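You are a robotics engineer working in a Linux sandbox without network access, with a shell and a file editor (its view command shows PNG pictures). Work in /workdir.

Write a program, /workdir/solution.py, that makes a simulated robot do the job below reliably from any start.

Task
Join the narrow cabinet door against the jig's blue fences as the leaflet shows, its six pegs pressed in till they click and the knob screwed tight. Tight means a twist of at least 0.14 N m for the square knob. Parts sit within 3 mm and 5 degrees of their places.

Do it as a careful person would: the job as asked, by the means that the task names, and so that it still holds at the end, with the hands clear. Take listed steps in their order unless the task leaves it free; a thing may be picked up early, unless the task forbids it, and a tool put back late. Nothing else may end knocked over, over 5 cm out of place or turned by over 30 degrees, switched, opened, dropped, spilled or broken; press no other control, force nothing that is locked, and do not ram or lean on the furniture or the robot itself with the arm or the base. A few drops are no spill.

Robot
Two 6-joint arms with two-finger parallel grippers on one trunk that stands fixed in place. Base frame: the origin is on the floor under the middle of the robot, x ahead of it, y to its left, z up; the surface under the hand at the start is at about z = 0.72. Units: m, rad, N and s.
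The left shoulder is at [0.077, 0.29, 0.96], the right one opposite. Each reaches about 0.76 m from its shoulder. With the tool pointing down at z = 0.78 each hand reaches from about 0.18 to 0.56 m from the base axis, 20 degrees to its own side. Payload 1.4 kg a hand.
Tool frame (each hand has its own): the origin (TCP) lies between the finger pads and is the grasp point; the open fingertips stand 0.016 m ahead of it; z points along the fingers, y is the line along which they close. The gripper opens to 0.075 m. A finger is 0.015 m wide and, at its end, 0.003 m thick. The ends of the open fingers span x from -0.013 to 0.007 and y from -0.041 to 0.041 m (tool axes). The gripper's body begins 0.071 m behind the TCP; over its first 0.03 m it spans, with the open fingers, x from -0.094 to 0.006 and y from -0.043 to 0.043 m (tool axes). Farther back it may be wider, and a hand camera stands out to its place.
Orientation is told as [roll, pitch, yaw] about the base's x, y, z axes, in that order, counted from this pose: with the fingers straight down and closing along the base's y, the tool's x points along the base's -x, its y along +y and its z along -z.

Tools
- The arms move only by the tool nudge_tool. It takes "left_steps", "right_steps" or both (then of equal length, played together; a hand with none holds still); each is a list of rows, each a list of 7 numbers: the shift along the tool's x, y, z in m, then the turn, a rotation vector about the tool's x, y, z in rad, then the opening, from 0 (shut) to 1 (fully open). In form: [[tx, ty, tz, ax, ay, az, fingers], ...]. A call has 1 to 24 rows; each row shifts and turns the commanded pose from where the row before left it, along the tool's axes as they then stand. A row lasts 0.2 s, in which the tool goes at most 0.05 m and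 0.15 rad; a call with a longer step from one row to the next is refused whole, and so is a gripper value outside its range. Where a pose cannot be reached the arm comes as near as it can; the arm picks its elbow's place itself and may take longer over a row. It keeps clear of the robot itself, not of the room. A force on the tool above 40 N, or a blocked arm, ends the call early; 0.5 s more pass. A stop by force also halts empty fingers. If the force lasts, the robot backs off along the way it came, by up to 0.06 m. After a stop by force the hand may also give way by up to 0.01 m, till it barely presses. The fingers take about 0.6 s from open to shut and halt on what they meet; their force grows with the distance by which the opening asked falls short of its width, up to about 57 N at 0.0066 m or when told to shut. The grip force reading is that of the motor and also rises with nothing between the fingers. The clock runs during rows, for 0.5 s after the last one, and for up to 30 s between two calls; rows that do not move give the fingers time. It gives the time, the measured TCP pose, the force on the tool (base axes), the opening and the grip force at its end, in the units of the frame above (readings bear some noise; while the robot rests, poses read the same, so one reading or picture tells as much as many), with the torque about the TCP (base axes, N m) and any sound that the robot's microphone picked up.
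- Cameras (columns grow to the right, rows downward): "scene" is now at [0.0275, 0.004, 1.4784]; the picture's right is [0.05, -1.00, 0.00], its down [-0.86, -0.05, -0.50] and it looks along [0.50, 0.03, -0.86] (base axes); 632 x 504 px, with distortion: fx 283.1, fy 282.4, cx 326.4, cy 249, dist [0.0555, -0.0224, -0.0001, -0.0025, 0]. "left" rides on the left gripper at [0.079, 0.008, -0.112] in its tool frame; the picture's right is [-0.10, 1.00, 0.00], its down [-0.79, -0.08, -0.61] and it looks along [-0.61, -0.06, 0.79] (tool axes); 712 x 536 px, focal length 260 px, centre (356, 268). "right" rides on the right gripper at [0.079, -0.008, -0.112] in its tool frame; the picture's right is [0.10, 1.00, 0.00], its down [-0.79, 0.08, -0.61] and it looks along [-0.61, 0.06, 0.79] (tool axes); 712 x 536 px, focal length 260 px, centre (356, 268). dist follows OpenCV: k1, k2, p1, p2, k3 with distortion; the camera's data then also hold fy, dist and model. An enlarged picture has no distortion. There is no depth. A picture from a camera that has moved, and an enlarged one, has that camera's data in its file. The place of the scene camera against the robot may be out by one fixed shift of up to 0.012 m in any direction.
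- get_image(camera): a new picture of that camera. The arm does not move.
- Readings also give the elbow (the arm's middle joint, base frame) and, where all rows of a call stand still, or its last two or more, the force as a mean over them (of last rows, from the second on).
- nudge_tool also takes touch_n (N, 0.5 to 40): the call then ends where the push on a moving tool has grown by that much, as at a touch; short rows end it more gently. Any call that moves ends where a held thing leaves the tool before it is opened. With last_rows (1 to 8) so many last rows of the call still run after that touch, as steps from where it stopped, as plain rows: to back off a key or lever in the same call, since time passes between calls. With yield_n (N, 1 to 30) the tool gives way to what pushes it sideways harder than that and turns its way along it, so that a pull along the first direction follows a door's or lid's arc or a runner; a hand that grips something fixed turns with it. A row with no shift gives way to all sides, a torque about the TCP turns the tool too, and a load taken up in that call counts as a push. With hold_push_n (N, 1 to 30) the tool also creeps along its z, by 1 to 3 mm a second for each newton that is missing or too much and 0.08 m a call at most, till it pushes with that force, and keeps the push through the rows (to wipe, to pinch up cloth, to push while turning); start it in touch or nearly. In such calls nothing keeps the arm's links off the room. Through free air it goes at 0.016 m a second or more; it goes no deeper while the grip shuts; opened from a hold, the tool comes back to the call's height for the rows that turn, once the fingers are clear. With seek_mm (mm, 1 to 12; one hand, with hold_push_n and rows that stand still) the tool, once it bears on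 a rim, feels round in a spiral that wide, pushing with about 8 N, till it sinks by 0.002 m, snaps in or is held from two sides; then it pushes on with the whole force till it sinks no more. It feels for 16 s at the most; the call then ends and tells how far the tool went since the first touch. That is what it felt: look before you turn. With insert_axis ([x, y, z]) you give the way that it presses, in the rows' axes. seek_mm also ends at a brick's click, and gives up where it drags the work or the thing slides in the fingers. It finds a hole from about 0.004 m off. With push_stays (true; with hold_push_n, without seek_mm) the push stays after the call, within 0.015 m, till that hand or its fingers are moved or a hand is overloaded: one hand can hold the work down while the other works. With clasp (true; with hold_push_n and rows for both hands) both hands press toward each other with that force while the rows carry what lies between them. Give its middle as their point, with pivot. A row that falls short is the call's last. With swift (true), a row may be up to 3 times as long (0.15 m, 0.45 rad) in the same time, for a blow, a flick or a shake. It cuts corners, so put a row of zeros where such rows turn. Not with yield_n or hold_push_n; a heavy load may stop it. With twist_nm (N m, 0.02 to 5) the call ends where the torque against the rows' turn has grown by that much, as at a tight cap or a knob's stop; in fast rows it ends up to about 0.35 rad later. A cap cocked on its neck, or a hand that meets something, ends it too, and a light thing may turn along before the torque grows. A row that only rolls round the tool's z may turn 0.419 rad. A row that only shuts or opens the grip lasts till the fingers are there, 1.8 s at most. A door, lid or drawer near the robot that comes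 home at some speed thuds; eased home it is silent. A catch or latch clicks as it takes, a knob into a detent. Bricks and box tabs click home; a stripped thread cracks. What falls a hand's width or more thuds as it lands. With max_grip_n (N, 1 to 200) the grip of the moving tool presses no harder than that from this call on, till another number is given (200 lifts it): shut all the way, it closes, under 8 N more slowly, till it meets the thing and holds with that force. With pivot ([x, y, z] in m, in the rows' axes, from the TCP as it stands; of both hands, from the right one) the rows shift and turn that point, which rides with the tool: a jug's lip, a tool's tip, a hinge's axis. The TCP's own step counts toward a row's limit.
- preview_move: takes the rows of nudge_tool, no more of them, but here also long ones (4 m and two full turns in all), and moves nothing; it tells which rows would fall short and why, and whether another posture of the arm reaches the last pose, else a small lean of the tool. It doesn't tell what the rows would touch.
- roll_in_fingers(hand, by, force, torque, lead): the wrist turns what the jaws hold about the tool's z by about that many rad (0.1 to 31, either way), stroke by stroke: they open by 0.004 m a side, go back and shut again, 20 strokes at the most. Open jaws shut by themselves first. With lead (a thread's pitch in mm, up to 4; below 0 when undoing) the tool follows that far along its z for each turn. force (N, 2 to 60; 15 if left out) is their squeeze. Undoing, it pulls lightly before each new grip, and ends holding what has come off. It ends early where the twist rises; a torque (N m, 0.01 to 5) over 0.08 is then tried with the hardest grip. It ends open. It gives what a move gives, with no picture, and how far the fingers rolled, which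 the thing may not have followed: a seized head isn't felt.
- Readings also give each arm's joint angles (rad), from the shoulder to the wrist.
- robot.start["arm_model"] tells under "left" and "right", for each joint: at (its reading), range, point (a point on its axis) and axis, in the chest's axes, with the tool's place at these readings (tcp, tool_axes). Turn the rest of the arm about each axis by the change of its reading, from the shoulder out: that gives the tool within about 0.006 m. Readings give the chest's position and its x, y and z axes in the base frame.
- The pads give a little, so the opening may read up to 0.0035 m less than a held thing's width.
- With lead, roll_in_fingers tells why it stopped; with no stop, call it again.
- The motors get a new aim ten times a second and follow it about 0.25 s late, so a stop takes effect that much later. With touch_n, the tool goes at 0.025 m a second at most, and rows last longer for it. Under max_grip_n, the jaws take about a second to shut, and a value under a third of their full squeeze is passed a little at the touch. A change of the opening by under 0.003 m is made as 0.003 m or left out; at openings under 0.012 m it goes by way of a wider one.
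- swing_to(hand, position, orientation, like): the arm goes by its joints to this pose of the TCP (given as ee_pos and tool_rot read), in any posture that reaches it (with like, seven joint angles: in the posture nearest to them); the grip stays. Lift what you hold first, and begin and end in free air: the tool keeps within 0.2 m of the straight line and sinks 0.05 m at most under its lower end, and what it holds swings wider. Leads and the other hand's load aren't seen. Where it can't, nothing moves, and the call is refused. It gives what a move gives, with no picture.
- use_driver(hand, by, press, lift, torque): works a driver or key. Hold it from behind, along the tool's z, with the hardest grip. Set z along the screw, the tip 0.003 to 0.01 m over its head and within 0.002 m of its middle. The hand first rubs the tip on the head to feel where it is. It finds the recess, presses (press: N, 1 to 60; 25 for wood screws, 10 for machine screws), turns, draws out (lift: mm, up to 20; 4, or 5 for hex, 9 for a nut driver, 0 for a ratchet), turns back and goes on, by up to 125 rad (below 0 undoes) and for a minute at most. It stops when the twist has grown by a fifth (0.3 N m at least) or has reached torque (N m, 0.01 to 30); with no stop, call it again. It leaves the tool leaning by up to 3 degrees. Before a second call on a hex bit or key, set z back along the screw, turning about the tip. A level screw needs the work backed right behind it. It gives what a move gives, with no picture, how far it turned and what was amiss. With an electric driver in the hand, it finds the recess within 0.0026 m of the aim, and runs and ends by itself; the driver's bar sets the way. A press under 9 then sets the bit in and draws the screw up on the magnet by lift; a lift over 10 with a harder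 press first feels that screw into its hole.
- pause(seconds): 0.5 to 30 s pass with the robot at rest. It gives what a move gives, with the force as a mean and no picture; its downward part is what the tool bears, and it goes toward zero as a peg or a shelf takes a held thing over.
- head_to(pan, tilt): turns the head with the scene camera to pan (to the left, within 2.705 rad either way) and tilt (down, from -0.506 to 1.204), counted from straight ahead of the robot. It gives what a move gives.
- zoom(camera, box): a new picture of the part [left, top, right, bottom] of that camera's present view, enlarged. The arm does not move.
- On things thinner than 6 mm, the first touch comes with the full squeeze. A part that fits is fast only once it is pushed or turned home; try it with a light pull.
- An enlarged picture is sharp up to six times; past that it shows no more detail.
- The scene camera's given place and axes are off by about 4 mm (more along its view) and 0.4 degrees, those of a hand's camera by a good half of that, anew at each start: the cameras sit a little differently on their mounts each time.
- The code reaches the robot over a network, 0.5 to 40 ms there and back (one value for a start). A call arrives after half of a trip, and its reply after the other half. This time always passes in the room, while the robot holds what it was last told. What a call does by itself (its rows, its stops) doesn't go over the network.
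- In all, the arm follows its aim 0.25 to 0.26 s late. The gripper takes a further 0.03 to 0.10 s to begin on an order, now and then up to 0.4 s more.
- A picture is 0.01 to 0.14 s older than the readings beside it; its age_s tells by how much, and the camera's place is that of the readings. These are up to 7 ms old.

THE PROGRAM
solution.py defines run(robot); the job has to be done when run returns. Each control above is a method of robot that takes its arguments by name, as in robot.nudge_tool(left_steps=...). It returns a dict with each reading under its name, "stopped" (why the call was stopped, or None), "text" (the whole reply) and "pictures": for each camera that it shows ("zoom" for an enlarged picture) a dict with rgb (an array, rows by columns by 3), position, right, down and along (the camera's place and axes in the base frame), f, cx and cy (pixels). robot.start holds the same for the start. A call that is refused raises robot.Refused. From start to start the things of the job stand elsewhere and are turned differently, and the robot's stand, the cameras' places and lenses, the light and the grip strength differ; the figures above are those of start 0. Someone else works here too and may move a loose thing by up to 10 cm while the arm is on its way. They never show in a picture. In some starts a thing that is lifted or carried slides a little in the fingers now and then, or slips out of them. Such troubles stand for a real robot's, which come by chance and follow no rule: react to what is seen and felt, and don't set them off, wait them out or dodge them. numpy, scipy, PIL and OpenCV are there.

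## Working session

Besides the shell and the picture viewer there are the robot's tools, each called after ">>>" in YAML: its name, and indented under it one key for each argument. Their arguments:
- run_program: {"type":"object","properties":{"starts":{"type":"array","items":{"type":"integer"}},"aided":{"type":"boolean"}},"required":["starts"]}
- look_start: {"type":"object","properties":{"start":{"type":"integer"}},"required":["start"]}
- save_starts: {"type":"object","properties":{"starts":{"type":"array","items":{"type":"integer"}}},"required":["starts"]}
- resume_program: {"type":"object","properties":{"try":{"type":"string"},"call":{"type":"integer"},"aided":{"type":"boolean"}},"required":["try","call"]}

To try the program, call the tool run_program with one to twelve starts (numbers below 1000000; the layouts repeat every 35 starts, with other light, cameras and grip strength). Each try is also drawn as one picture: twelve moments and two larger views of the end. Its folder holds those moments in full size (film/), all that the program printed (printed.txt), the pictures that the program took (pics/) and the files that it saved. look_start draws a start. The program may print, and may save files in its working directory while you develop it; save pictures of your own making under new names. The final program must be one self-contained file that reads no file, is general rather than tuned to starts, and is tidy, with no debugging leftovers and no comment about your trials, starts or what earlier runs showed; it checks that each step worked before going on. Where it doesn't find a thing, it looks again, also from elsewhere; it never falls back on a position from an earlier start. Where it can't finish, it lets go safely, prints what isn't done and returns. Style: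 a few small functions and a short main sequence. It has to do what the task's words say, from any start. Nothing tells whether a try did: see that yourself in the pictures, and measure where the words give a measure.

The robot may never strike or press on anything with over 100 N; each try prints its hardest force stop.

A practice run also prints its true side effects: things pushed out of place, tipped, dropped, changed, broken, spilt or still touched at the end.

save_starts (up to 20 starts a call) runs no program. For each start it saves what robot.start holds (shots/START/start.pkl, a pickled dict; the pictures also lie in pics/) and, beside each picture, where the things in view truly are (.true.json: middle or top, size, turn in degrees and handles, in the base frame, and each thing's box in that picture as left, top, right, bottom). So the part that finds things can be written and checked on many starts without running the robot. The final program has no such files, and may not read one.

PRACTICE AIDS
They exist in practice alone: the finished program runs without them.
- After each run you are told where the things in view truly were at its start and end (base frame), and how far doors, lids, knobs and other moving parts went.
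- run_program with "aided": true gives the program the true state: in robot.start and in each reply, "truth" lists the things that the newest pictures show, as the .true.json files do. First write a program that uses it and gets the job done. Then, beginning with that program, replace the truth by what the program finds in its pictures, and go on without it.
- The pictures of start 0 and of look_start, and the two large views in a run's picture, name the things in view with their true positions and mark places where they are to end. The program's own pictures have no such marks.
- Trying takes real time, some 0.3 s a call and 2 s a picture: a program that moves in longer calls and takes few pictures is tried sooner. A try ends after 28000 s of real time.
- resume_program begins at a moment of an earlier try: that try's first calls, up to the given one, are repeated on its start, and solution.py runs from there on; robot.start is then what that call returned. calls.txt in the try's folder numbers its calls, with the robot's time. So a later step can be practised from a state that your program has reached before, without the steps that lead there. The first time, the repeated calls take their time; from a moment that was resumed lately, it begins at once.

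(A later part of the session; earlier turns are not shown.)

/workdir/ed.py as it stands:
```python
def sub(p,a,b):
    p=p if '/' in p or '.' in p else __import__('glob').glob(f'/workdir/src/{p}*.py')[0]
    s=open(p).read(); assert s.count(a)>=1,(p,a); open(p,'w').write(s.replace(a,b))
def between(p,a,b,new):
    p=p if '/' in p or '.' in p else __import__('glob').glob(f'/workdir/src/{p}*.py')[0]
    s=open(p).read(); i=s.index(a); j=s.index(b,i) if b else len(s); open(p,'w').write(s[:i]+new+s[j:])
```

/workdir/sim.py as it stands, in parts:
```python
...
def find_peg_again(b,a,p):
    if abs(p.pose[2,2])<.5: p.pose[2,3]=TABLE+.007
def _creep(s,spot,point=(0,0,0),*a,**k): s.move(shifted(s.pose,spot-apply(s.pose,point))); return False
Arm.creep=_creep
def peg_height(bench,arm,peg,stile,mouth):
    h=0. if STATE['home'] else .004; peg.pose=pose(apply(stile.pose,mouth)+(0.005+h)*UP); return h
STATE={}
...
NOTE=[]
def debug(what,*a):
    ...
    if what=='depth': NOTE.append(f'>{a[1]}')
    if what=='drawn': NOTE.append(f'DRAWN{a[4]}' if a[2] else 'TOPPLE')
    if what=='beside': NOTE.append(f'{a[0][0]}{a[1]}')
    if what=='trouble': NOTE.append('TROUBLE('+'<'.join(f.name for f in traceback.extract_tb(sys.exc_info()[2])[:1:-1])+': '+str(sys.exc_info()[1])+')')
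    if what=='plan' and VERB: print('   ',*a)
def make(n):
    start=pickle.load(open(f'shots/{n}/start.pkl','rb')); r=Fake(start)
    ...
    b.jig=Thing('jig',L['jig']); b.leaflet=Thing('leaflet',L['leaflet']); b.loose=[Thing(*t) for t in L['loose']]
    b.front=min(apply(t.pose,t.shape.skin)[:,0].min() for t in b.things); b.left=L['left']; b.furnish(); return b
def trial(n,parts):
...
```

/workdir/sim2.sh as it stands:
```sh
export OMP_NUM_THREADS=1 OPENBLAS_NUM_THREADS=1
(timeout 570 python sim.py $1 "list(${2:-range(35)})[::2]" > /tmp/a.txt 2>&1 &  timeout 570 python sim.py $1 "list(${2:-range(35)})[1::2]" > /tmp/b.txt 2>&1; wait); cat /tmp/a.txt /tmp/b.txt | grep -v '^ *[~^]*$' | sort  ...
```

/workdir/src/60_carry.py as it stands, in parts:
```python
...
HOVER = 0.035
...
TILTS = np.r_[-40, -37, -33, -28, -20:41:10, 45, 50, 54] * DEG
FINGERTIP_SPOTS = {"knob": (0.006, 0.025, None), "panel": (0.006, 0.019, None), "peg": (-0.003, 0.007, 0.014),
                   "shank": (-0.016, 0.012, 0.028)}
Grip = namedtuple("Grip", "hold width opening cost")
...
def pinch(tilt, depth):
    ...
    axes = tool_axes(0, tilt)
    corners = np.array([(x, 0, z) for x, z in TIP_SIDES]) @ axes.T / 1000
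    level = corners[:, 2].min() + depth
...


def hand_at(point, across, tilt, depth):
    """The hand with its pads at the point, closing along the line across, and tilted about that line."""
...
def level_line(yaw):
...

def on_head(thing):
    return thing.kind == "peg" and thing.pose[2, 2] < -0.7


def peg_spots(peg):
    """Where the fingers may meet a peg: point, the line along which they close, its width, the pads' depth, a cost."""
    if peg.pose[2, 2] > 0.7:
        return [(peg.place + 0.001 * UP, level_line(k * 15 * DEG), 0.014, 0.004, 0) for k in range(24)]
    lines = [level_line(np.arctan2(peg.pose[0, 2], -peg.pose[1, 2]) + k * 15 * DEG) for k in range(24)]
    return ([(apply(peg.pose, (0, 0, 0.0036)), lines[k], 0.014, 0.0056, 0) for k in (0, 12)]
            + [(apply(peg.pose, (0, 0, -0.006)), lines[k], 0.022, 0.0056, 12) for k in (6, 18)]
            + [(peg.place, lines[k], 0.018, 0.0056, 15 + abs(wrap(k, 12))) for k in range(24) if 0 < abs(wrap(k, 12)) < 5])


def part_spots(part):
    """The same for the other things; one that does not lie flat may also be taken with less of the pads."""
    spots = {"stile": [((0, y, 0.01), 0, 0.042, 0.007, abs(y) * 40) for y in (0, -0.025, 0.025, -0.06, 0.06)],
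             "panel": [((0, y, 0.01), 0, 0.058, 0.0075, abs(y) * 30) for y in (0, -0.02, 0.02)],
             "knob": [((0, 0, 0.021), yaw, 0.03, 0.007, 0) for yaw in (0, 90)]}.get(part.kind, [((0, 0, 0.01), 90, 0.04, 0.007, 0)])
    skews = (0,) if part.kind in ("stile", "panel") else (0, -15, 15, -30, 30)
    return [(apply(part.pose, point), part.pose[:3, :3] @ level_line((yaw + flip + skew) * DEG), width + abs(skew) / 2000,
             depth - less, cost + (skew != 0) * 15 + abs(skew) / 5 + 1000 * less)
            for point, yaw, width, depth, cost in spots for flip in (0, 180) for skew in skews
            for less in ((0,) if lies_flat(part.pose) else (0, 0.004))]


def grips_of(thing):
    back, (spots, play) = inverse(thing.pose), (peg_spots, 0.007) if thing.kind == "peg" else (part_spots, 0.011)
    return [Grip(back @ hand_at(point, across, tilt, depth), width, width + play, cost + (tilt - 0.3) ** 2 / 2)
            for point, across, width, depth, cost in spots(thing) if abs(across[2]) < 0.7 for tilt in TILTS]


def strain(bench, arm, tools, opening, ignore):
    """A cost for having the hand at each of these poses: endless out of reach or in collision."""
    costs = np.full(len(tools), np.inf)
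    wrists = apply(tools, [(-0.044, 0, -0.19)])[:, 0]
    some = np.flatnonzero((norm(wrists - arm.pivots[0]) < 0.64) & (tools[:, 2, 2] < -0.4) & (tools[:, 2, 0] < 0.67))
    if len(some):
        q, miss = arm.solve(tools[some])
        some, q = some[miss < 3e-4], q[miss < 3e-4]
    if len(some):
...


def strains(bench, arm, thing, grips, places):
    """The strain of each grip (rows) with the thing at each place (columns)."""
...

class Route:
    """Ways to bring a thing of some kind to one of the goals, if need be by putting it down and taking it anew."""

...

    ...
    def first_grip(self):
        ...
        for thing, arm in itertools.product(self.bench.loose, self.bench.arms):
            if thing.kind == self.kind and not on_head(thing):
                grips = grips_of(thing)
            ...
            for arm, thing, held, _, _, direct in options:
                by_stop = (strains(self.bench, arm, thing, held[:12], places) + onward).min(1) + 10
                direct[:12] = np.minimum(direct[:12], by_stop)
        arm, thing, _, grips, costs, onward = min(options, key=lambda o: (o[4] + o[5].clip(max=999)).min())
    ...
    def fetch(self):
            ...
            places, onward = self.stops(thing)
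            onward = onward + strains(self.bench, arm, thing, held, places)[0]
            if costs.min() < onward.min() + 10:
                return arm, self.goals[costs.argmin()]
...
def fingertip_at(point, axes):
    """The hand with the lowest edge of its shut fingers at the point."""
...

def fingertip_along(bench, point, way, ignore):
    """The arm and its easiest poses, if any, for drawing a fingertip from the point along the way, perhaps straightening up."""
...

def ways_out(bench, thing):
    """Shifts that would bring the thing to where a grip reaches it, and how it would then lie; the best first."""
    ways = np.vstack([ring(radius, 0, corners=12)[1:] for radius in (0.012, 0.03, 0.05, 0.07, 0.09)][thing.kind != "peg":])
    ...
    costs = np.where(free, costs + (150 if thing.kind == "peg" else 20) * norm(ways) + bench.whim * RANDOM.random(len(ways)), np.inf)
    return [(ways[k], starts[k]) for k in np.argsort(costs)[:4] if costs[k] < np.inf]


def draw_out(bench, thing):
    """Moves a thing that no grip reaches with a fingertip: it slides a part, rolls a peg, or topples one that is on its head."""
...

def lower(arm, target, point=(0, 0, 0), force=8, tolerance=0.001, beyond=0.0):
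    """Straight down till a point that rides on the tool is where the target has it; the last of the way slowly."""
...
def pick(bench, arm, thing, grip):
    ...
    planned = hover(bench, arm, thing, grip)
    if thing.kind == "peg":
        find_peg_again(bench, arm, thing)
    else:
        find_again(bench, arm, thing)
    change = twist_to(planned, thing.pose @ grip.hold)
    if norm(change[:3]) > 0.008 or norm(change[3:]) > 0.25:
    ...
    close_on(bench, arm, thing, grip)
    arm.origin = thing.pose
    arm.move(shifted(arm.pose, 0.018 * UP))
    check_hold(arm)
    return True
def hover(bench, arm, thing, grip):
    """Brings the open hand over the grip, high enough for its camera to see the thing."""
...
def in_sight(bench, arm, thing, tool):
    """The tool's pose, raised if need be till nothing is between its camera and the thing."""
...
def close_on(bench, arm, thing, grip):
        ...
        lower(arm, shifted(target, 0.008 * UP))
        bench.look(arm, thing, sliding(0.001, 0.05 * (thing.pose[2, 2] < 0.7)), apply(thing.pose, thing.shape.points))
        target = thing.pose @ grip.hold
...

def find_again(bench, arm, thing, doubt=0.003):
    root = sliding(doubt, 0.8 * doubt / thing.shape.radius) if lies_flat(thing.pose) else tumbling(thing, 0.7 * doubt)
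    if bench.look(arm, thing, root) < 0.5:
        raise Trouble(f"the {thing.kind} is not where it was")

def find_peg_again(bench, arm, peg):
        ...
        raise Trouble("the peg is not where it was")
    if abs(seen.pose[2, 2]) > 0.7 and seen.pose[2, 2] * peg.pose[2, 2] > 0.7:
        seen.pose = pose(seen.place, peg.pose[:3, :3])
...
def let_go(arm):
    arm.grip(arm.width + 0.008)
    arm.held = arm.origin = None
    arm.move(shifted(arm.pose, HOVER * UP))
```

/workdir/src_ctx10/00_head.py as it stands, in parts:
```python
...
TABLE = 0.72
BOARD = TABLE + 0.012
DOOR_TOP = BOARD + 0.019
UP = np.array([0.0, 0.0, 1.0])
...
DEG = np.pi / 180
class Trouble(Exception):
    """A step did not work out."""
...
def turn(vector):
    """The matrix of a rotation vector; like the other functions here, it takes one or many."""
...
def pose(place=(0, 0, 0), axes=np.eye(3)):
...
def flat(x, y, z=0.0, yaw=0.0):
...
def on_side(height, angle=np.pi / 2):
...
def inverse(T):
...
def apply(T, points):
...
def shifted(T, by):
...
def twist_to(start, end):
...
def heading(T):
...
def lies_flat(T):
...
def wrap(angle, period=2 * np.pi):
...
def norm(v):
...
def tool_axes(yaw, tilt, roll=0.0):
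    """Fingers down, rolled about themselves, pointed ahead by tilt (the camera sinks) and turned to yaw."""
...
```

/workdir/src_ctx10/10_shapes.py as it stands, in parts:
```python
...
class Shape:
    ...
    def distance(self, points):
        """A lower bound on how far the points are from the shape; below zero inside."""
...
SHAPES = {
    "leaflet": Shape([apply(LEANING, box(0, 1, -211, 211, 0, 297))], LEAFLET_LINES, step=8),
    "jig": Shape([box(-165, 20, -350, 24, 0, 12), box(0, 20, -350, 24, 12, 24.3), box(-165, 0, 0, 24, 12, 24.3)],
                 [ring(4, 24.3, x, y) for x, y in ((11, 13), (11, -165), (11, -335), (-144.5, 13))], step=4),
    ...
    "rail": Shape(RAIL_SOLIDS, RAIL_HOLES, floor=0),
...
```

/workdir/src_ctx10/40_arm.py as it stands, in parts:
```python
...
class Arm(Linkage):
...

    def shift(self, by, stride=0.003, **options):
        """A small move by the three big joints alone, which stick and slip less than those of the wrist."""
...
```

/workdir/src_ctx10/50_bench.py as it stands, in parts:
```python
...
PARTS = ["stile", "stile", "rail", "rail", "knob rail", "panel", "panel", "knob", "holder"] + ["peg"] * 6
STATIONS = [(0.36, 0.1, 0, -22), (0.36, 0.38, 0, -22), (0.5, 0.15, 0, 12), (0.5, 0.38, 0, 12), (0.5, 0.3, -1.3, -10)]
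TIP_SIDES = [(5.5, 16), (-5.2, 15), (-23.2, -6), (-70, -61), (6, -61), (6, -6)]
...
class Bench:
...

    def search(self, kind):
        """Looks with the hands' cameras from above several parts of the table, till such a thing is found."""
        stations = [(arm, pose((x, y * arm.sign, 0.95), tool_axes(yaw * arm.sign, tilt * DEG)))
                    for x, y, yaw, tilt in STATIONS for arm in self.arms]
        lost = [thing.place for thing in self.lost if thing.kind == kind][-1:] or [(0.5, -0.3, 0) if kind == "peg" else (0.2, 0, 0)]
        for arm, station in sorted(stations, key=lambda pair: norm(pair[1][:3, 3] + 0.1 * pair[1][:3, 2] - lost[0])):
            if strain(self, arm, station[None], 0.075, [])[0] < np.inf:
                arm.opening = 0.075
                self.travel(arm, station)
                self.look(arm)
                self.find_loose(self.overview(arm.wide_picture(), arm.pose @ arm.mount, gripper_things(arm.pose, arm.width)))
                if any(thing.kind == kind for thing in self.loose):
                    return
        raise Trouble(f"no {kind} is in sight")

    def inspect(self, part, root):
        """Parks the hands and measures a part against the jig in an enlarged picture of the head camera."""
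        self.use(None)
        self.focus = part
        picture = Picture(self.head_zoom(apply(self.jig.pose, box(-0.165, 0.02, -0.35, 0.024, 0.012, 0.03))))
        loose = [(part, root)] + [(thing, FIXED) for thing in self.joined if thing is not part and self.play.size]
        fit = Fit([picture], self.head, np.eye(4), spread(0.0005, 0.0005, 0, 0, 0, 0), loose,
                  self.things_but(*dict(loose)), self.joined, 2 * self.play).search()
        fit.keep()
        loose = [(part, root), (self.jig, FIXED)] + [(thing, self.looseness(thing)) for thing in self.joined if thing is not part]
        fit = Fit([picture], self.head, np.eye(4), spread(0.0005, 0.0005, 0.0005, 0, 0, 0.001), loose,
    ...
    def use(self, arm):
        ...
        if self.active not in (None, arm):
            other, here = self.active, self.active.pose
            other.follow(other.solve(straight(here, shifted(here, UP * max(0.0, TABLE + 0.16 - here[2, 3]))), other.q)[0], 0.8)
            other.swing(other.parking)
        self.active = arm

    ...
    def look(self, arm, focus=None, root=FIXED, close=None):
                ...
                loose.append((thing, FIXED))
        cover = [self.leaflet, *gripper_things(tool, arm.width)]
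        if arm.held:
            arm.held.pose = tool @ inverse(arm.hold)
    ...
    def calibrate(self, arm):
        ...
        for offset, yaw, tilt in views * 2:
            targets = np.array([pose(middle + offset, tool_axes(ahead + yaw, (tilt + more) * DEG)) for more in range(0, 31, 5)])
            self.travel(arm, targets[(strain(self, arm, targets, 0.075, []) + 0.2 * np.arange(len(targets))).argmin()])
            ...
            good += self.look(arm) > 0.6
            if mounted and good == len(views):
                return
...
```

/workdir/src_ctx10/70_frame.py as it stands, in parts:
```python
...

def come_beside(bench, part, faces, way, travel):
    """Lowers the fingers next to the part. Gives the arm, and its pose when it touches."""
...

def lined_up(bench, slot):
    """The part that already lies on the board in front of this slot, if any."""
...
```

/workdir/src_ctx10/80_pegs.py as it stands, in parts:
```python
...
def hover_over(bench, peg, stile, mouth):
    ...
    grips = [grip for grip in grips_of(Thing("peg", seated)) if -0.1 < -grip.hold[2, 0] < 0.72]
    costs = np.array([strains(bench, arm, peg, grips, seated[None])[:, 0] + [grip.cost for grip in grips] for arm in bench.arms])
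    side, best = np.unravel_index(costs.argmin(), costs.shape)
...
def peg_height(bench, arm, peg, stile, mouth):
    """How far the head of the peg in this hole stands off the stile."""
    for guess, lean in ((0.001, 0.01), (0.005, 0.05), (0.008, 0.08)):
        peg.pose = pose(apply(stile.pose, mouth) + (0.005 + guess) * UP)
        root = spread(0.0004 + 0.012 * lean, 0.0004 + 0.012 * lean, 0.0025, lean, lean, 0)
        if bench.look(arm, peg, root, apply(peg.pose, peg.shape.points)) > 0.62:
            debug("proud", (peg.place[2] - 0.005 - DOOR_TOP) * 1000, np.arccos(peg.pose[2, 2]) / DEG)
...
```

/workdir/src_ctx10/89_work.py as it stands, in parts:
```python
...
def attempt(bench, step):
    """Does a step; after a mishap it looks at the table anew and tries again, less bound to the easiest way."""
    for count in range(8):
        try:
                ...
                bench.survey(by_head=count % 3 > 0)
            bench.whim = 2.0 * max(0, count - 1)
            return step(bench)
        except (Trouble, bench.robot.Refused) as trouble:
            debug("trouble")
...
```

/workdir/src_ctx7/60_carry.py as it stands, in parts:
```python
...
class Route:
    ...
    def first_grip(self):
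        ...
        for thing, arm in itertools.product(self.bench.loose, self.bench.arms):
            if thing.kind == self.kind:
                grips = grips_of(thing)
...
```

View /tmp/a.jpg

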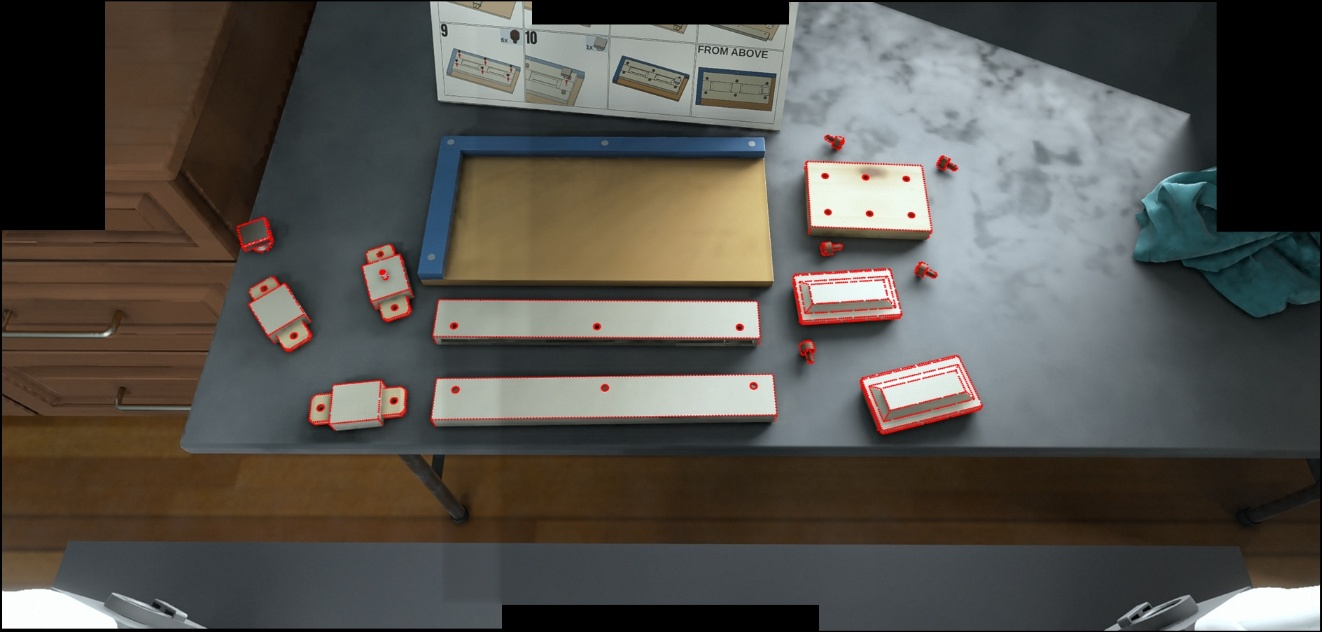

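```bash
cd /workdir && python - <<'E'
exec(open('ed.py').read())
# ---- arm
sub('40','''    def shift(self, by, stride=0.003, **options):''','''    def rise(self, height, pace=0.4):
        """Straight up. At full stretch the force reading can stop a free move, so it goes on after a stop."""
        target = shifted(self.pose, height * UP)
        for _ in range(3):
            if self.follow(self.solve(straight(self.pose, target)[1:], self.q)[0], pace):
                return

    def shift(self, by, stride=0.003, **options):''')
# ---- bench
between('50','STATIONS = ','TIP_SIDES','''LOOKOUTS = [(x, y, TABLE) for x in (0.27, 0.45, 0.62) for y in (-0.45, -0.25, -0.05, 0.15, 0.35)]
''')
between('50','    def search(self, kind):','    def inspect','''    def search(self, kind):
        """Looks down with the hands' cameras on one part of the table after the other, till such a thing is found."""
        lost = [thing.place for thing in self.lost if thing.kind == kind][-1:] or [(0.6, -0.3, 0) if kind == "peg" else (0.2, 0, 0)]
        angles = np.array(list(itertools.product(range(-90, 91, 30), range(-10, 41, 10)))) * DEG
        for spot in sorted(LOOKOUTS, key=lambda spot: norm(np.subtract(spot, lost[0]))):
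            tools = np.array([pose(spot, tool_axes(*pair)) @ pose((-0.02, 0, -0.17)) for pair in angles])
            with contextlib.suppress(Trouble):
                arm, best = self.easiest(lambda arm: strain(self, arm, tools, 0.075, []) + 8 * angles[:, 1] - np.abs(angles[:, 0]))
                arm.opening = 0.075
                self.travel(arm, tools[best])
                self.look(arm)
                self.find_loose(self.overview(arm.wide_picture(), arm.pose @ arm.mount, gripper_things(arm.pose, arm.width)))
            if any(thing.kind == kind for thing in self.loose):
                return
        raise Trouble(f"no {kind} is in sight")

    def easiest(self, costs_for):
        """The arm and the option with the least cost."""
        costs = np.array([costs_for(arm) for arm in self.arms])
        side, best = np.unravel_index(costs.argmin(), costs.shape)
        if costs.min() == np.inf:
            raise Trouble("no hand gets there")
        return self.arms[side], best

''')
sub('50','''            other, here = self.active, self.active.pose
            other.follow(other.solve(straight(here, shifted(here, UP * max(0.0, TABLE + 0.16 - here[2, 3]))), other.q)[0], 0.8)
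            other.swing(other.parking)
''','''            self.active.rise(max(0.0, TABLE + 0.16 - self.active.pose[2, 3]), 0.8)
            self.active.swing(self.active.parking)
''')
sub('50','''        cover = [self.leaflet, *gripper_things(tool, arm.width)]
''','''        if not loose:
            return 0.0
        cover = [self.leaflet, *gripper_things(tool, arm.width)]
''')
between('50','            targets = np.array([pose(middle + offset','            if mounted and good','''            tilts = tilt + np.arange(-20, 31, 5)
            targets = np.array([pose(middle + offset, tool_axes(ahead + yaw, angle * DEG)) for angle in tilts])
            with contextlib.suppress(Trouble):
                self.travel(arm, targets[(strain(self, arm, targets, 0.075, []) + 0.04 * np.abs(tilts - tilt)).argmin()])
                mounted = mounted or arm.find_mount()
                good += self.look(arm) > 0.6
''')
# ---- carry
between('60','FINGERTIP_SPOTS','Grip = ','')
between('60','def on_head(thing):','def strain(','''def on_head(thing):
    return thing.kind == "peg" and thing.pose[2, 2] < -0.93


def peg_spots(peg):
    """Where the fingers may meet a peg: point, the line along which they close, its width, the pads' depth, a cost.

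    Standing pegs are taken first, while holes within the same arm's reach are left.
    """
    if abs(peg.pose[2, 2]) > 0.93:
        return [(peg.place + 0.001 * UP, level_line(k * 15 * DEG), 0.014, 0.004, -4 * peg.pose[2, 2]) for k in range(24)]
    lines = [level_line(np.arctan2(peg.pose[0, 2], -peg.pose[1, 2]) + k * 15 * DEG) for k in range(24)]
    spots = [(apply(peg.pose, (0, 0, 0.0036)), lines[k], 0.014, 0.0056, 0) for k in (0, 12)]
    if abs(peg.pose[2, 2]) < 0.25:
        spots += [(apply(peg.pose, (0, 0, -0.006)), lines[k], 0.022, 0.0056, 12) for k in (6, 18)]
        spots += [(peg.place, lines[k], 0.018, 0.0056, 15 + abs(wrap(k, 12))) for k in range(24) if 0 < abs(wrap(k, 12)) < 5]
    if peg.place[2] > DOOR_TOP - 0.003:
        spots += [(peg.place, lines[k], 0.014, depth, 22 - 2500 * depth) for k in (0, 12) for depth in (0.0045, 0.003, 0.0015, 0.0005)]
    return spots


def part_spots(part):
    """The same for the other things; one that does not lie flat may also be taken with less of the pads."""
    spots = {"stile": [((0, y, 0.01), 0, 0.042, 0.007, abs(y) * 40) for y in (0, -0.025, 0.025, -0.06, 0.06)],
             "panel": [((0, y, 0.01), 0, 0.058, 0.0075, abs(y) * 30) for y in (0, -0.02, 0.02)],
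             "rail": [((0, 0, 0.01), 90, 0.04, 0.007, 0), ((0, 0, 0.0165), 0, 0.046, 0.003, 7)],
             "knob": [((0, 0, 0.021), yaw, 0.03, 0.007, 0) for yaw in (0, 90)]}[part.kind.split()[-1]]
    skews = (0,) if part.kind in ("stile", "panel") else (0, -15, 15, -30, 30)
    return [(apply(part.pose, point), part.pose[:3, :3] @ level_line((yaw + flip + skew) * DEG), width + abs(skew) / 2000,
             depth - less, cost + (skew != 0) * 15 + abs(skew) / 5 + 1000 * less)
            for point, yaw, width, depth, cost in spots for flip in (0, 180) for skew in skews
            for less in ((0,) if lies_flat(part.pose) or depth < 0.005 else (0, 0.004))]


def grips_of(thing):
    back, (spots, play) = inverse(thing.pose), (peg_spots, 0.007) if thing.kind == "peg" else (part_spots, 0.011)
    tilts = TILTS[np.abs(TILTS - 0.1) > 0.4] if on_head(thing) else TILTS
    return [Grip(back @ hand_at(point, across, tilt, depth), width, width + play, cost + (tilt - 0.3) ** 2 / 2)
            for point, across, width, depth, cost in spots(thing) if abs(across[2]) < 0.7 for tilt in tilts]


''')
sub('60','''class Route:''','''def leaning(kind, hold):
    """A peg that this hold can't lay flat is let go leaning, and topples: that pose, told from the lying one."""
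    for angle in np.array([0, -15, 15, -30, 28, -45, -55]) * DEG * (kind == "peg"):
        lean = on_side(0.0, angle)
        tool = on_side(0.0) @ lean @ hold
        if tool[2, 2] < -0.55 and tool[2, 0] < 0.65 and angle:
            return shifted(lean, (-0.007 - apply(lean, SHAPES["peg"].skin)[:, 0].min(), 0, 0))
        if tool[2, 2] < -0.55 and tool[2, 0] < 0.65:
            break
    return np.eye(4)


class Route:''')
sub('60',"if thing.kind == self.kind and not on_head(thing):","if thing.kind == self.kind:")
sub('60','''                by_stop = (strains(self.bench, arm, thing, held[:12], places) + onward).min(1) + 10
''','''                laid = [grip._replace(hold=leaning(self.kind, grip.hold) @ grip.hold) for grip in held[:12]]
                by_stop = (strains(self.bench, arm, thing, laid, places) + onward).min(1) + 10
''')
sub('60','''            onward = onward + strains(self.bench, arm, thing, held, places)[0]
''','''            places = places @ leaning(self.kind, arm.hold)
            onward = onward + strains(self.bench, arm, thing, held, places)[0]
''')
between('60','def fingertip_along','def ways_out','''def fingertip_along(bench, thing, point, way):
    """The arm and its easiest poses for drawing a fingertip from the point along the way, perhaps straightening up."""
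    angles = np.array([(yaw, tilt, roll, rise) for yaw in range(-90, 91, 15) for tilt in np.arange(-37.5, 61, 7.5)
                       for roll, rise in [(0, 21), (0, -14), *((roll, 0) for roll in range(-90, 91, 30))]]) * DEG
    tools = np.array([[fingertip_at(point + share * way, tool_axes(yaw, tilt + share * rise, roll)) for share in (0, 0.5, 1)]
                      for yaw, tilt, roll, rise in angles])

    def costs_for(arm):
        costs = strain(bench, arm, tools[:, 0], 0.0, [])
        costs[costs < np.inf] += strain(bench, arm, tools[costs < np.inf, 1:].reshape(-1, 4, 4), 0.0, [thing]).reshape(-1, 2).sum(1)
        return costs / 3 + np.abs(angles) @ (0, 2, 2, 8) + 2 * (arm is not bench.active)

    arm, best = bench.easiest(costs_for)
    return arm, tools[best]


''')
between('60','def draw_out(bench, thing):','def lower(','''def touches(thing, ways):
    """How a fingertip may move the thing: where it starts, its way, and how hard it presses down; the surest first.

    It pushes a part from behind or drags it by its top, rolls a lying peg, and topples one that is on its head.
    """
    top = apply(thing.pose, thing.shape.skin)[:, 2].max() - 0.012 * (thing.kind == "knob rail")
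    options = {"peg": [("top", -0.003)], "knob": [("top", -0.006)]}.get(thing.kind, [("side", 0.005), ("side", 0.012), ("top", -0.012), ("top", 0.012)])
    for (face, gap), way in itertools.product([("side", 0.012)] if on_head(thing) else options, ways):
        along = way / norm(way)
        if face == "top":
            yield np.r_[thing.place[:2], top + 0.003] + gap * along, *((0.014 * along, 4) if thing.kind == "peg" else (way, 9))
        else:
            line = np.r_[thing.place[:2], top - (0.005 if on_head(thing) else 0.01)] - np.outer(np.arange(0, 0.2, 0.001), along)
            edge = line[(thing.shape.distance(apply(inverse(thing.pose), line)) > 0).argmax()]
            yield edge - gap * along, (0.016 * along if on_head(thing) else way) + gap * along, 0


def draw_out(bench, thing):
    """Moves a thing that no grip reaches with a fingertip, and looks where it has got to."""
    for point, way, push in touches(thing, ways_out(bench, thing)):
        with contextlib.suppress(Trouble):
            arm, tools = fingertip_along(bench, thing, point, way)
            break
    else:
        raise Trouble(f"the {thing.kind} can't be taken")
    planned, arm.opening, bench.focus = thing.pose, 0.0, thing
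    bench.travel(arm, in_sight(bench, arm, thing, shifted(tools[0], HOVER * UP)))
    find_again(bench, arm, thing)
    if norm(thing.place - planned[:3, 3]) > 0.008 or abs(thing.pose[2, 2] - planned[2, 2]) > 0.5:
        return
    lower(arm, shifted(tools[0], thing.place - planned[:3, 3]), force=4, tolerance=0.0007, beyond=0.008 * (push > 0))
    tools = shifted(tools, -arm.miss(tools[0]))
    if push:
        arm.drag(tools[1:], push)
    else:
        arm.move(*tools[1:], pace=0.15, touch_n=12)
    debug("drawn", arm.side, thing.kind, push, way * 1000, round(np.arccos(-tools[0][2, 2]) / DEG), arm.miss(tools[-1]) * 1000, arm.force)
    thing.pose = shifted(thing.pose, (way - arm.miss(tools[-1])) * (0.6, 0.6, 0))
    arm.rise(HOVER)
    if thing.kind == "peg":
        find_again(bench, arm, thing)
    else:
        bench.survey()


''')
sub('60',"return [(ways[k], starts[k]) for k in np.argsort(costs)[:4] if costs[k] < np.inf]","return [ways[k] for k in np.argsort(costs)[:4] if costs[k] < np.inf]")
sub('60','a grip reaches it, and how it would then lie; the best first','a grip reaches it; the best first')
sub('60','''    if thing.kind == "peg":
        find_peg_again(bench, arm, thing)
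    else:
        find_again(bench, arm, thing)
    change''','''    find_again(bench, arm, thing)
    change''')
sub('60','''    arm.origin = thing.pose
    arm.move(shifted(arm.pose, 0.018 * UP))
''','''    arm.origin = arm.pose @ inverse(arm.hold)
    arm.rise(0.018)
''')
sub('60','''def find_again(bench, arm, thing, doubt=0.003):
''','''def find_again(bench, arm, thing, doubt=0.003):
    if thing.kind == "peg":
        return find_peg_again(bench, arm, thing)
''')
sub('60',"if abs(seen.pose[2, 2]) > 0.7 and seen.pose[2, 2] * peg.pose[2, 2] > 0.7:","if seen.pose[2, 2] * peg.pose[2, 2] > 0.93:")
sub('60',"sliding(0.001, 0.05 * (thing.pose[2, 2] < 0.7))","sliding(0.001, 0.05 * (abs(thing.pose[2, 2]) < 0.93))")
sub('60','''    arm.held = arm.origin = None
    arm.move(shifted(arm.pose, HOVER * UP))''','''    arm.held = arm.origin = None
    arm.rise(HOVER)''')
# ---- frame
between('70','def come_beside','def lined_up','''def come_beside(bench, part, way, travel, aside=0.0):
    """Lowers the fingers next to the part, so far to the left of its middle. Gives the arm, and its pose when it touches."""
    face, along = (FRONTS if way[0] else SIDES)[part.kind.split()[-1]], bench.jig.pose[:3, :3] @ way
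    holds = np.array([touching(face, np.array(way), tilt * DEG) for tilt in (22, 28, 10, 34, 0, 40, -12, 48)])
    askew, across = wrap(heading(part.pose) - heading(bench.jig.pose), np.pi), aside * np.cross(UP, along)
    tools = shifted(pose(part.place + across, bench.jig.pose[:3, :3]) @ holds, np.cross(askew * UP, across - face.reach * along))
    arm, best = bench.easiest(lambda arm: strain(bench, arm, shifted(tools, -0.005 * along), face.opening, [])
                              + strain(bench, arm, shifted(tools, (travel + 0.004) * along), face.opening, bench.things)
                              + 0.7 * np.arange(len(holds)))
    touch, planned, arm.opening = tools[best], part.pose, face.opening
    bench.travel(arm, shifted(touch, 0.025 * UP - 0.005 * along))
    find_again(bench, arm, part, 0.0005)
    part.pose = planned
    lower(arm, shifted(touch, -0.005 * along))
    debug("beside", arm.side, round(np.arcsin(-touch[2, 0]) / DEG), arm.miss(touch) * -1000)
    return arm, touch


def push(bench, part, way, travel, more, aside=0.0):
    """Pushes the part this far towards a fence; aiming further by some more gives the force."""
    along = bench.jig.pose[:3, :3] @ way
    arm, touch = come_beside(bench, part, way, travel, aside)
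    for share in np.linspace(0, 1, int(travel / 0.03) + 2)[1:]:
        arm.move(shifted(touch, (share * travel - 0.004) * along), pace=0.12, touch_n=18)
    arm.shift(arm.miss(shifted(touch, (travel + more) * along)), touch_n=16)
    debug("pushed", arm, twist_to(shifted(touch, travel * along), arm.pose))
    part.pose = shifted(part.pose, along * np.clip(-arm.miss(touch) @ along, 0, travel) / (2 if aside else 1))
    back = shifted(arm.pose, -0.006 * along)
    arm.move(back, shifted(back, HOVER * UP - 0.01 * along))


def push_forward(bench, part, slot, more):
    """Pushes the part towards the back fence; a stile that is nearly home, at the end that lags."""
    beyond, _, askew = offset(bench, part, slot)
    aside = 0.1 * np.sign(askew) if part.kind == "stile" and abs(askew) > 0.003 and -beyond < 0.003 + 0.165 * abs(askew) else 0.0
    push(bench, part, (1, 0, 0), max(0.0, aside * askew - beyond), more, aside)


def nudge_aside(bench, part, way):
    """The opening fingers shift the part this far to the left."""
    arm, _ = come_beside(bench, part, (0, np.sign(way), 0), 0.0)
    planned = part.pose
    find_again(bench, arm, part, 0.0005)
    gap = clearance(arm.pose[None], *hand_points(arm.width), [part])[0]
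    debug("nudge", part.kind, arm.side, way * 1000, gap * 1000)
    narrow = arm.opening
    arm.grip(arm.width + 2 * (gap + abs(way)))
    arm.grip(narrow)
    part.pose = shifted(planned, way * bench.jig.pose[:3, 1])
    arm.rise(0.025)


def gap_behind(bench, part, slot):
    """How far the part's worse end is from where it belongs, towards the back fence."""
    beyond, _, askew = offset(bench, part, slot)
    return abs(askew) * SIDES[part.kind.split()[-1]].reach - beyond


def slide_home(bench, part, slot):
    """First sideways into line, then forward into the groove, till the head camera shows it in its place."""
    guided = slot.kind.endswith("rail") or slot.yaw
    for count in range(10):
        bench.inspect(part, sliding(0.004, 0.003 / part.shape.radius))
        beyond, left, askew = offset(bench, part, slot)
        debug("offset", part.kind, beyond * 1000, left * 1000, askew / DEG)
        allowed = min(0.0008 + 0.00025 * count, 0.002)
        if beyond < -0.01 and not (-0.0022 if guided else -0.008) < left < 0.002:
            nudge_aside(bench, part, -left + 0.0005)
        elif gap_behind(bench, part, slot) > allowed + 0.0004:
            push_forward(bench, part, slot, min(0.0035 + 0.0015 * count, 0.009))
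        elif left < -allowed and not guided:
            nudge_aside(bench, part, -left + 0.0015)
        else:
            return
    raise Trouble(f"the {part.kind} does not go home")


def square_up(bench):
    """Brings the closed frame back against the fences: forward by its front stile, sideways by the stile that lags."""
    bench.play, stiles = DOOR_PLAY, [(bench.joined[k], SLOTS[k]) for k in (0, len(SLOTS) - 1)]
    for count in range(10):
        bench.inspect(stiles[1][0], sliding(0.002, 0.008))
        lefts = [offset(bench, *stile)[1] for stile in stiles]
        debug("offset", "door", gap_behind(bench, *stiles[1]) * 1000, np.multiply(lefts, 1000), offset(bench, *stiles[1])[2] / DEG)
        allowed, more = min(0.0012 + 0.0002 * count, 0.0022), min(0.006 + 0.002 * count, 0.014)
        if gap_behind(bench, *stiles[1]) > allowed:
            push_forward(bench, *stiles[1], more)
        elif min(lefts) < -allowed:
            push(bench, stiles[np.argmin(lefts)][0], (0, 1, 0), -min(lefts), more + 0.002)
        else:
            return
    raise Trouble("the door does not stay at the fences")


''')
# ---- pegs
between('80','    costs = np.array([strains(bench, arm, peg, grips','def peg_height','''    arm, best = bench.easiest(lambda arm: strains(bench, arm, peg, grips, seated[None])[:, 0] + [grip.cost for grip in grips])
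    peg.pose = shifted(seated, 0.004 * UP)
    hover(bench, arm, peg, grips[best])
    return arm, grips[best]


''')
sub('80',"for guess, lean in ((0.001, 0.01), (0.005, 0.05), (0.008, 0.08)):","for guess, lean, enough in ((0.001, 0.01, 0.62), (0.005, 0.05, 0.62), (0.008, 0.08, 0.62), (0.0, 0.01, 0.5)):")
sub('80',"peg.shape.points)) > 0.62:","peg.shape.points)) > enough:")
sub('89',"for count in range(8):","for count in range(12):")
sub('89',"except (Trouble, bench.robot.Refused) as trouble:","except (Trouble, bench.robot.Refused, ValueError, IndexError) as trouble:")
sub('89',"bench.whim = 2.0 * max(0, count - 1)","bench.whim = 2.0 * np.clip(count - 1, 0, 6)")
between('60','def leaning','class Route','''def leaning(kind, hold):
    """A peg that this hold can't lay flat is let go leaning, and topples: that pose, told from the lying one."""
    if kind != "peg":
        return np.eye(4)
    leans = pose(axes=turn(np.outer((0, 15, -15, 30, -28, 45, 55), (0, DEG, 0))))
    tools = on_side(0.0) @ leans @ hold
    lean = leans[((tools[:, 2, 2] < -0.55) & (tools[:, 2, 0] < 0.65)).argmax()]
    return shifted(lean, (-0.007 - apply(lean, SHAPES["peg"].skin)[:, 0].min(), 0, 0))


''')
# sim
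sub('./sim.py',"if what=='drawn': NOTE.append(f'DRAWN{a[4]}' if a[2] else 'TOPPLE')","""if what=='drawn':
        NOTE.append(f'DRAG{a[4]}' if a[2] else f'PUSH{a[4]}'); t=STATE['b'].focus
        if t.kind!='peg': t.pose=shifted(t.pose,a[3]*.0003)
        elif not a[2]: t.pose=flat(*t.place,np.arctan2(a[3][1],a[3][0]))@on_side(.002)
    if what=='put' and a[1].kind=='peg' and abs(a[2][2,2])>.1: NOTE.append(f'LEAN{round(np.arccos(a[2][2,2])/DEG)}')""")
sub('./sim.py',"b.front=min(apply","STATE['b']=b; b.front=min(apply")
sub('./sim.py',"    if abs(p.pose[2,2])<.5: p.pose[2,3]=TABLE+.007","    if .1<abs(p.pose[2,2])<.93 and p.place[2]<BOARD+.01: p.pose=flat(*p.place,np.arctan2(-p.pose[1,2],-p.pose[0,2]))@on_side(0)\n    if abs(p.pose[2,2])<.5 and p.place[2]<BOARD+.01: p.pose[2,3]=TABLE+.007")
E
grep -n "find_peg_again" src/*.py; W=250 ./sim2.sh f
```

```text
src/60_carry.py:362:        return find_peg_again(bench, arm, thing)
src/60_carry.py:368:def find_peg_again(bench, arm, peg):
0 ok 12s | L40 l22 r28 | L10 l22 l22 | L40 l22 l22 | L30 l22 l22 | R40 l22 r28 | L30 r22 r22 | L20 r22 l22
1 ok 12s | L30 l22 r22 | L10 l22 l22 | R50 l22 l22 | L10 l22 l22 | R20 l22 r22 | L30 r22 r22 | L20 r22 l22
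2 ok 12s | L40 l22 r22 | L10 l22 l22 | R30 l22 l22 | L10 r22 l22 | R20 r22 r22 | R50 r22 r22 | R20 r22 l22
3 ok 24s | L20 l22 r22 | L0 l22 l22 | L30 l22 l22 | R40 l22 l22 | L50 r22 r22 | L20 r22 r22 | DRAG38 L20 r22 l22
4 ok 13s | L-20 l22 r22 | L20 l22 l22 | L40 l22 l22 | L40 l22 l22 | R30 l22 r22 | L30 r22 r22 | L-20 r22 l22
5 ok 23s | L20 l22 r22 | L10 l22 l22 | R20 l22 l22 | L-10 r22 l22 | R10 r22 r22 | L45 r22 r22 | DRAG38 L30 r22 l10
6 ok 11s | L50 l22 r22 | L10 l22 l22 | L30 l22 l22 | L20 l22 l22 | R30 r22 r22 | L30 r22 r22 | L20 r22 l22
7 ok 12s | R30 r22 r22 | L0 l22 l22 | R20 l22 r22 | L45 r22 r22 | R10 r22 r22 | R54 r22 r22 | L20 r22 r22
8 ok 10s | L30 l22 r22 | L10 l22 l22 | L30 l22 l22 | L40 l22 l22 | R30 l22 r22 | L30 r22 r22 | L20 r22 l22
9 ok 12s | R30 r22 r22 | L10 l22 l22 | R20 l22 r22 | R40 r22 r22 | R0 r22 r22 | L50 r22 r22 | R20 r22 r22
10 ok 11s | L30 l22 r22 | L10 l22 l22 | L40 l22 l22 | L30 l22 l22 | R20 r22 r22 | L50 r22 r22 | R20 r22 l22
11 ok 28s | L20 l22 r22 | L-33 l22 l10 | R30 l22 l22 | L-28 R20 l22 l10 | R10 r22 r22 | L30 r22 r10 | DRAG38 R20 r10 l-12
12 ok 25s | L20 l22 r22 | L10 l22 l22 | L30 l22 l22 | L10 l22 l22 | R10 r22 r22 | L-10 R20 r22 r22 | DRAG38 R20 r22 l10
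13 ok 13s | L50 l28 r22 | L10 l22 l22 | R40 l22 l28 | L30 r22 l22 | R20 r22 r22 | L54 r22 r22 | L20 r22 l22
14 ok 11s | L10 l22 r22 | L30 l22 l22 | L20 l22 l22 | L-10 l22 l22 | R20 l22 l22 | L20 r22 l22 | L30 r22 l22
15 ok 14s | L40 l22 r28 | L10 l22 l22 | L40 l22 l22 | L30 l22 l22 | L40 l22 r28 | DRAG60 L54 r22 r22 | L20 r22 l22
16 ok 11s | L30 l22 r22 | L10 l22 l22 | R40 l22 l22 | L40 l22 l22 | R10 r22 r22 | L20 r22 r22 | R20 r22 l22
17 ok 31s | R30 l22 r22 | L0 l22 l10 | R20 l10 l22 | L-33 l22 l10 | L40 r10 r22 | L20 r22 r10 | DRAG38 L-28 r10 l-12
18 ok 11s | L50 l22 r28 | L10 l22 l22 | L30 l22 l22 | L50 l22 l22 | R40 l22 r28 | L40 r22 r22 | L20 r22 l22
19 ok 11s | L30 l22 r22 | L10 l22 l22 | R40 l22 l22 | L10 l22 l22 | R20 r22 r22 | L40 r22 r22 | L20 r22 l22
20 ok 12s | L50 l22 r28 | L40 l22 l22 | L50 l22 l22 | L45 l22 l22 | R40 l22 r28 | L40 r22 r22 | L20 r22 l22
21 ok 10s | L20 l22 r22 | L10 l22 l22 | R50 l22 l22 | L10 l22 l22 | L0 l22 r22 | L30 r22 r22 | L20 r22 l22
22 ok 12s | L50 l28 r22 | L10 l22 l22 | R50 l22 l28 | L30 r22 l22 | R30 r22 r22 | L54 r22 r22 | L20 r22 l22
23 ok 11s | L30 l22 r22 | L10 l22 l22 | L40 l22 l22 | L0 l22 l22 | R20 r22 r22 | L50 r22 r22 | L20 r22 l22
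24 ok 11s | L50 l22 r28 | L10 l22 l22 | L30 l22 l22 | L20 l22 l22 | R40 l22 r28 | L40 r22 r22 | L20 r22 l22
25 ok 10s | L40 l22 r34 | L10 l22 l22 | L30 l22 l22 | L20 l22 l22 | L30 l22 l28 | L40 r22 l22 | L20 r22 l22
26 ok 11s | L50 l28 r22 | L10 l22 l22 | L45 l22 l28 | L30 r22 l22 | R30 r22 r22 | L54 r22 r22 | L20 r22 l22
27 ok 22s | R20 r22 r22 | L0 l22 l22 | R20 l22 r22 | R20 r22 r22 | R10 r22 r22 | L54 r22 r22 | DRAG38 L50 r22 r22
28 ok 11s | L45 r22 r22 | L0 l22 l22 | R30 l22 r22 | L45 r22 r22 | R10 r22 r22 | L50 r22 r22 | R20 r22 r22
29 ok 21s | L20 l22 r22 | L10 l22 l22 | L30 l22 l22 | L-10 l22 l22 | L45 l22 r22 | L20 r22 r22 | DRAG38 L-28 r22 l10
30 ok 11s | L30 l22 r22 | L10 l22 l22 | R40 l22 l22 | L50 l22 l22 | L20 r22 r22 | L30 r22 r22 | R20 r22 l22
31 ok 28s | L20 l22 r22 | L10 l22 l22 | L20 l22 l22 | L0 l22 l22 | DRAG38 R40 l22 r22 | L20 r22 r22 | DRAG38 R20 r22 l10
32 ok 22s | L20 l22 r22 | L30 l22 l22 | R20 l22 l22 | R54 r22 l22 | R-10 r22 r22 | L50 r22 r22 | DRAG38 R50 r22 l22
33 ok 10s | L54 l28 r22 | L10 l22 l22 | L40 l22 l28 | L20 r22 l22 | R20 r22 r22 | L45 r22 r22 | L20 r22 l22
34 ok 11s | L50 l22 r22 | L10 l22 l22 | L40 l22 l22 | L30 l22 l22 | R30 r22 r22 | L45 r22 r22 | L20 r22 l22
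```

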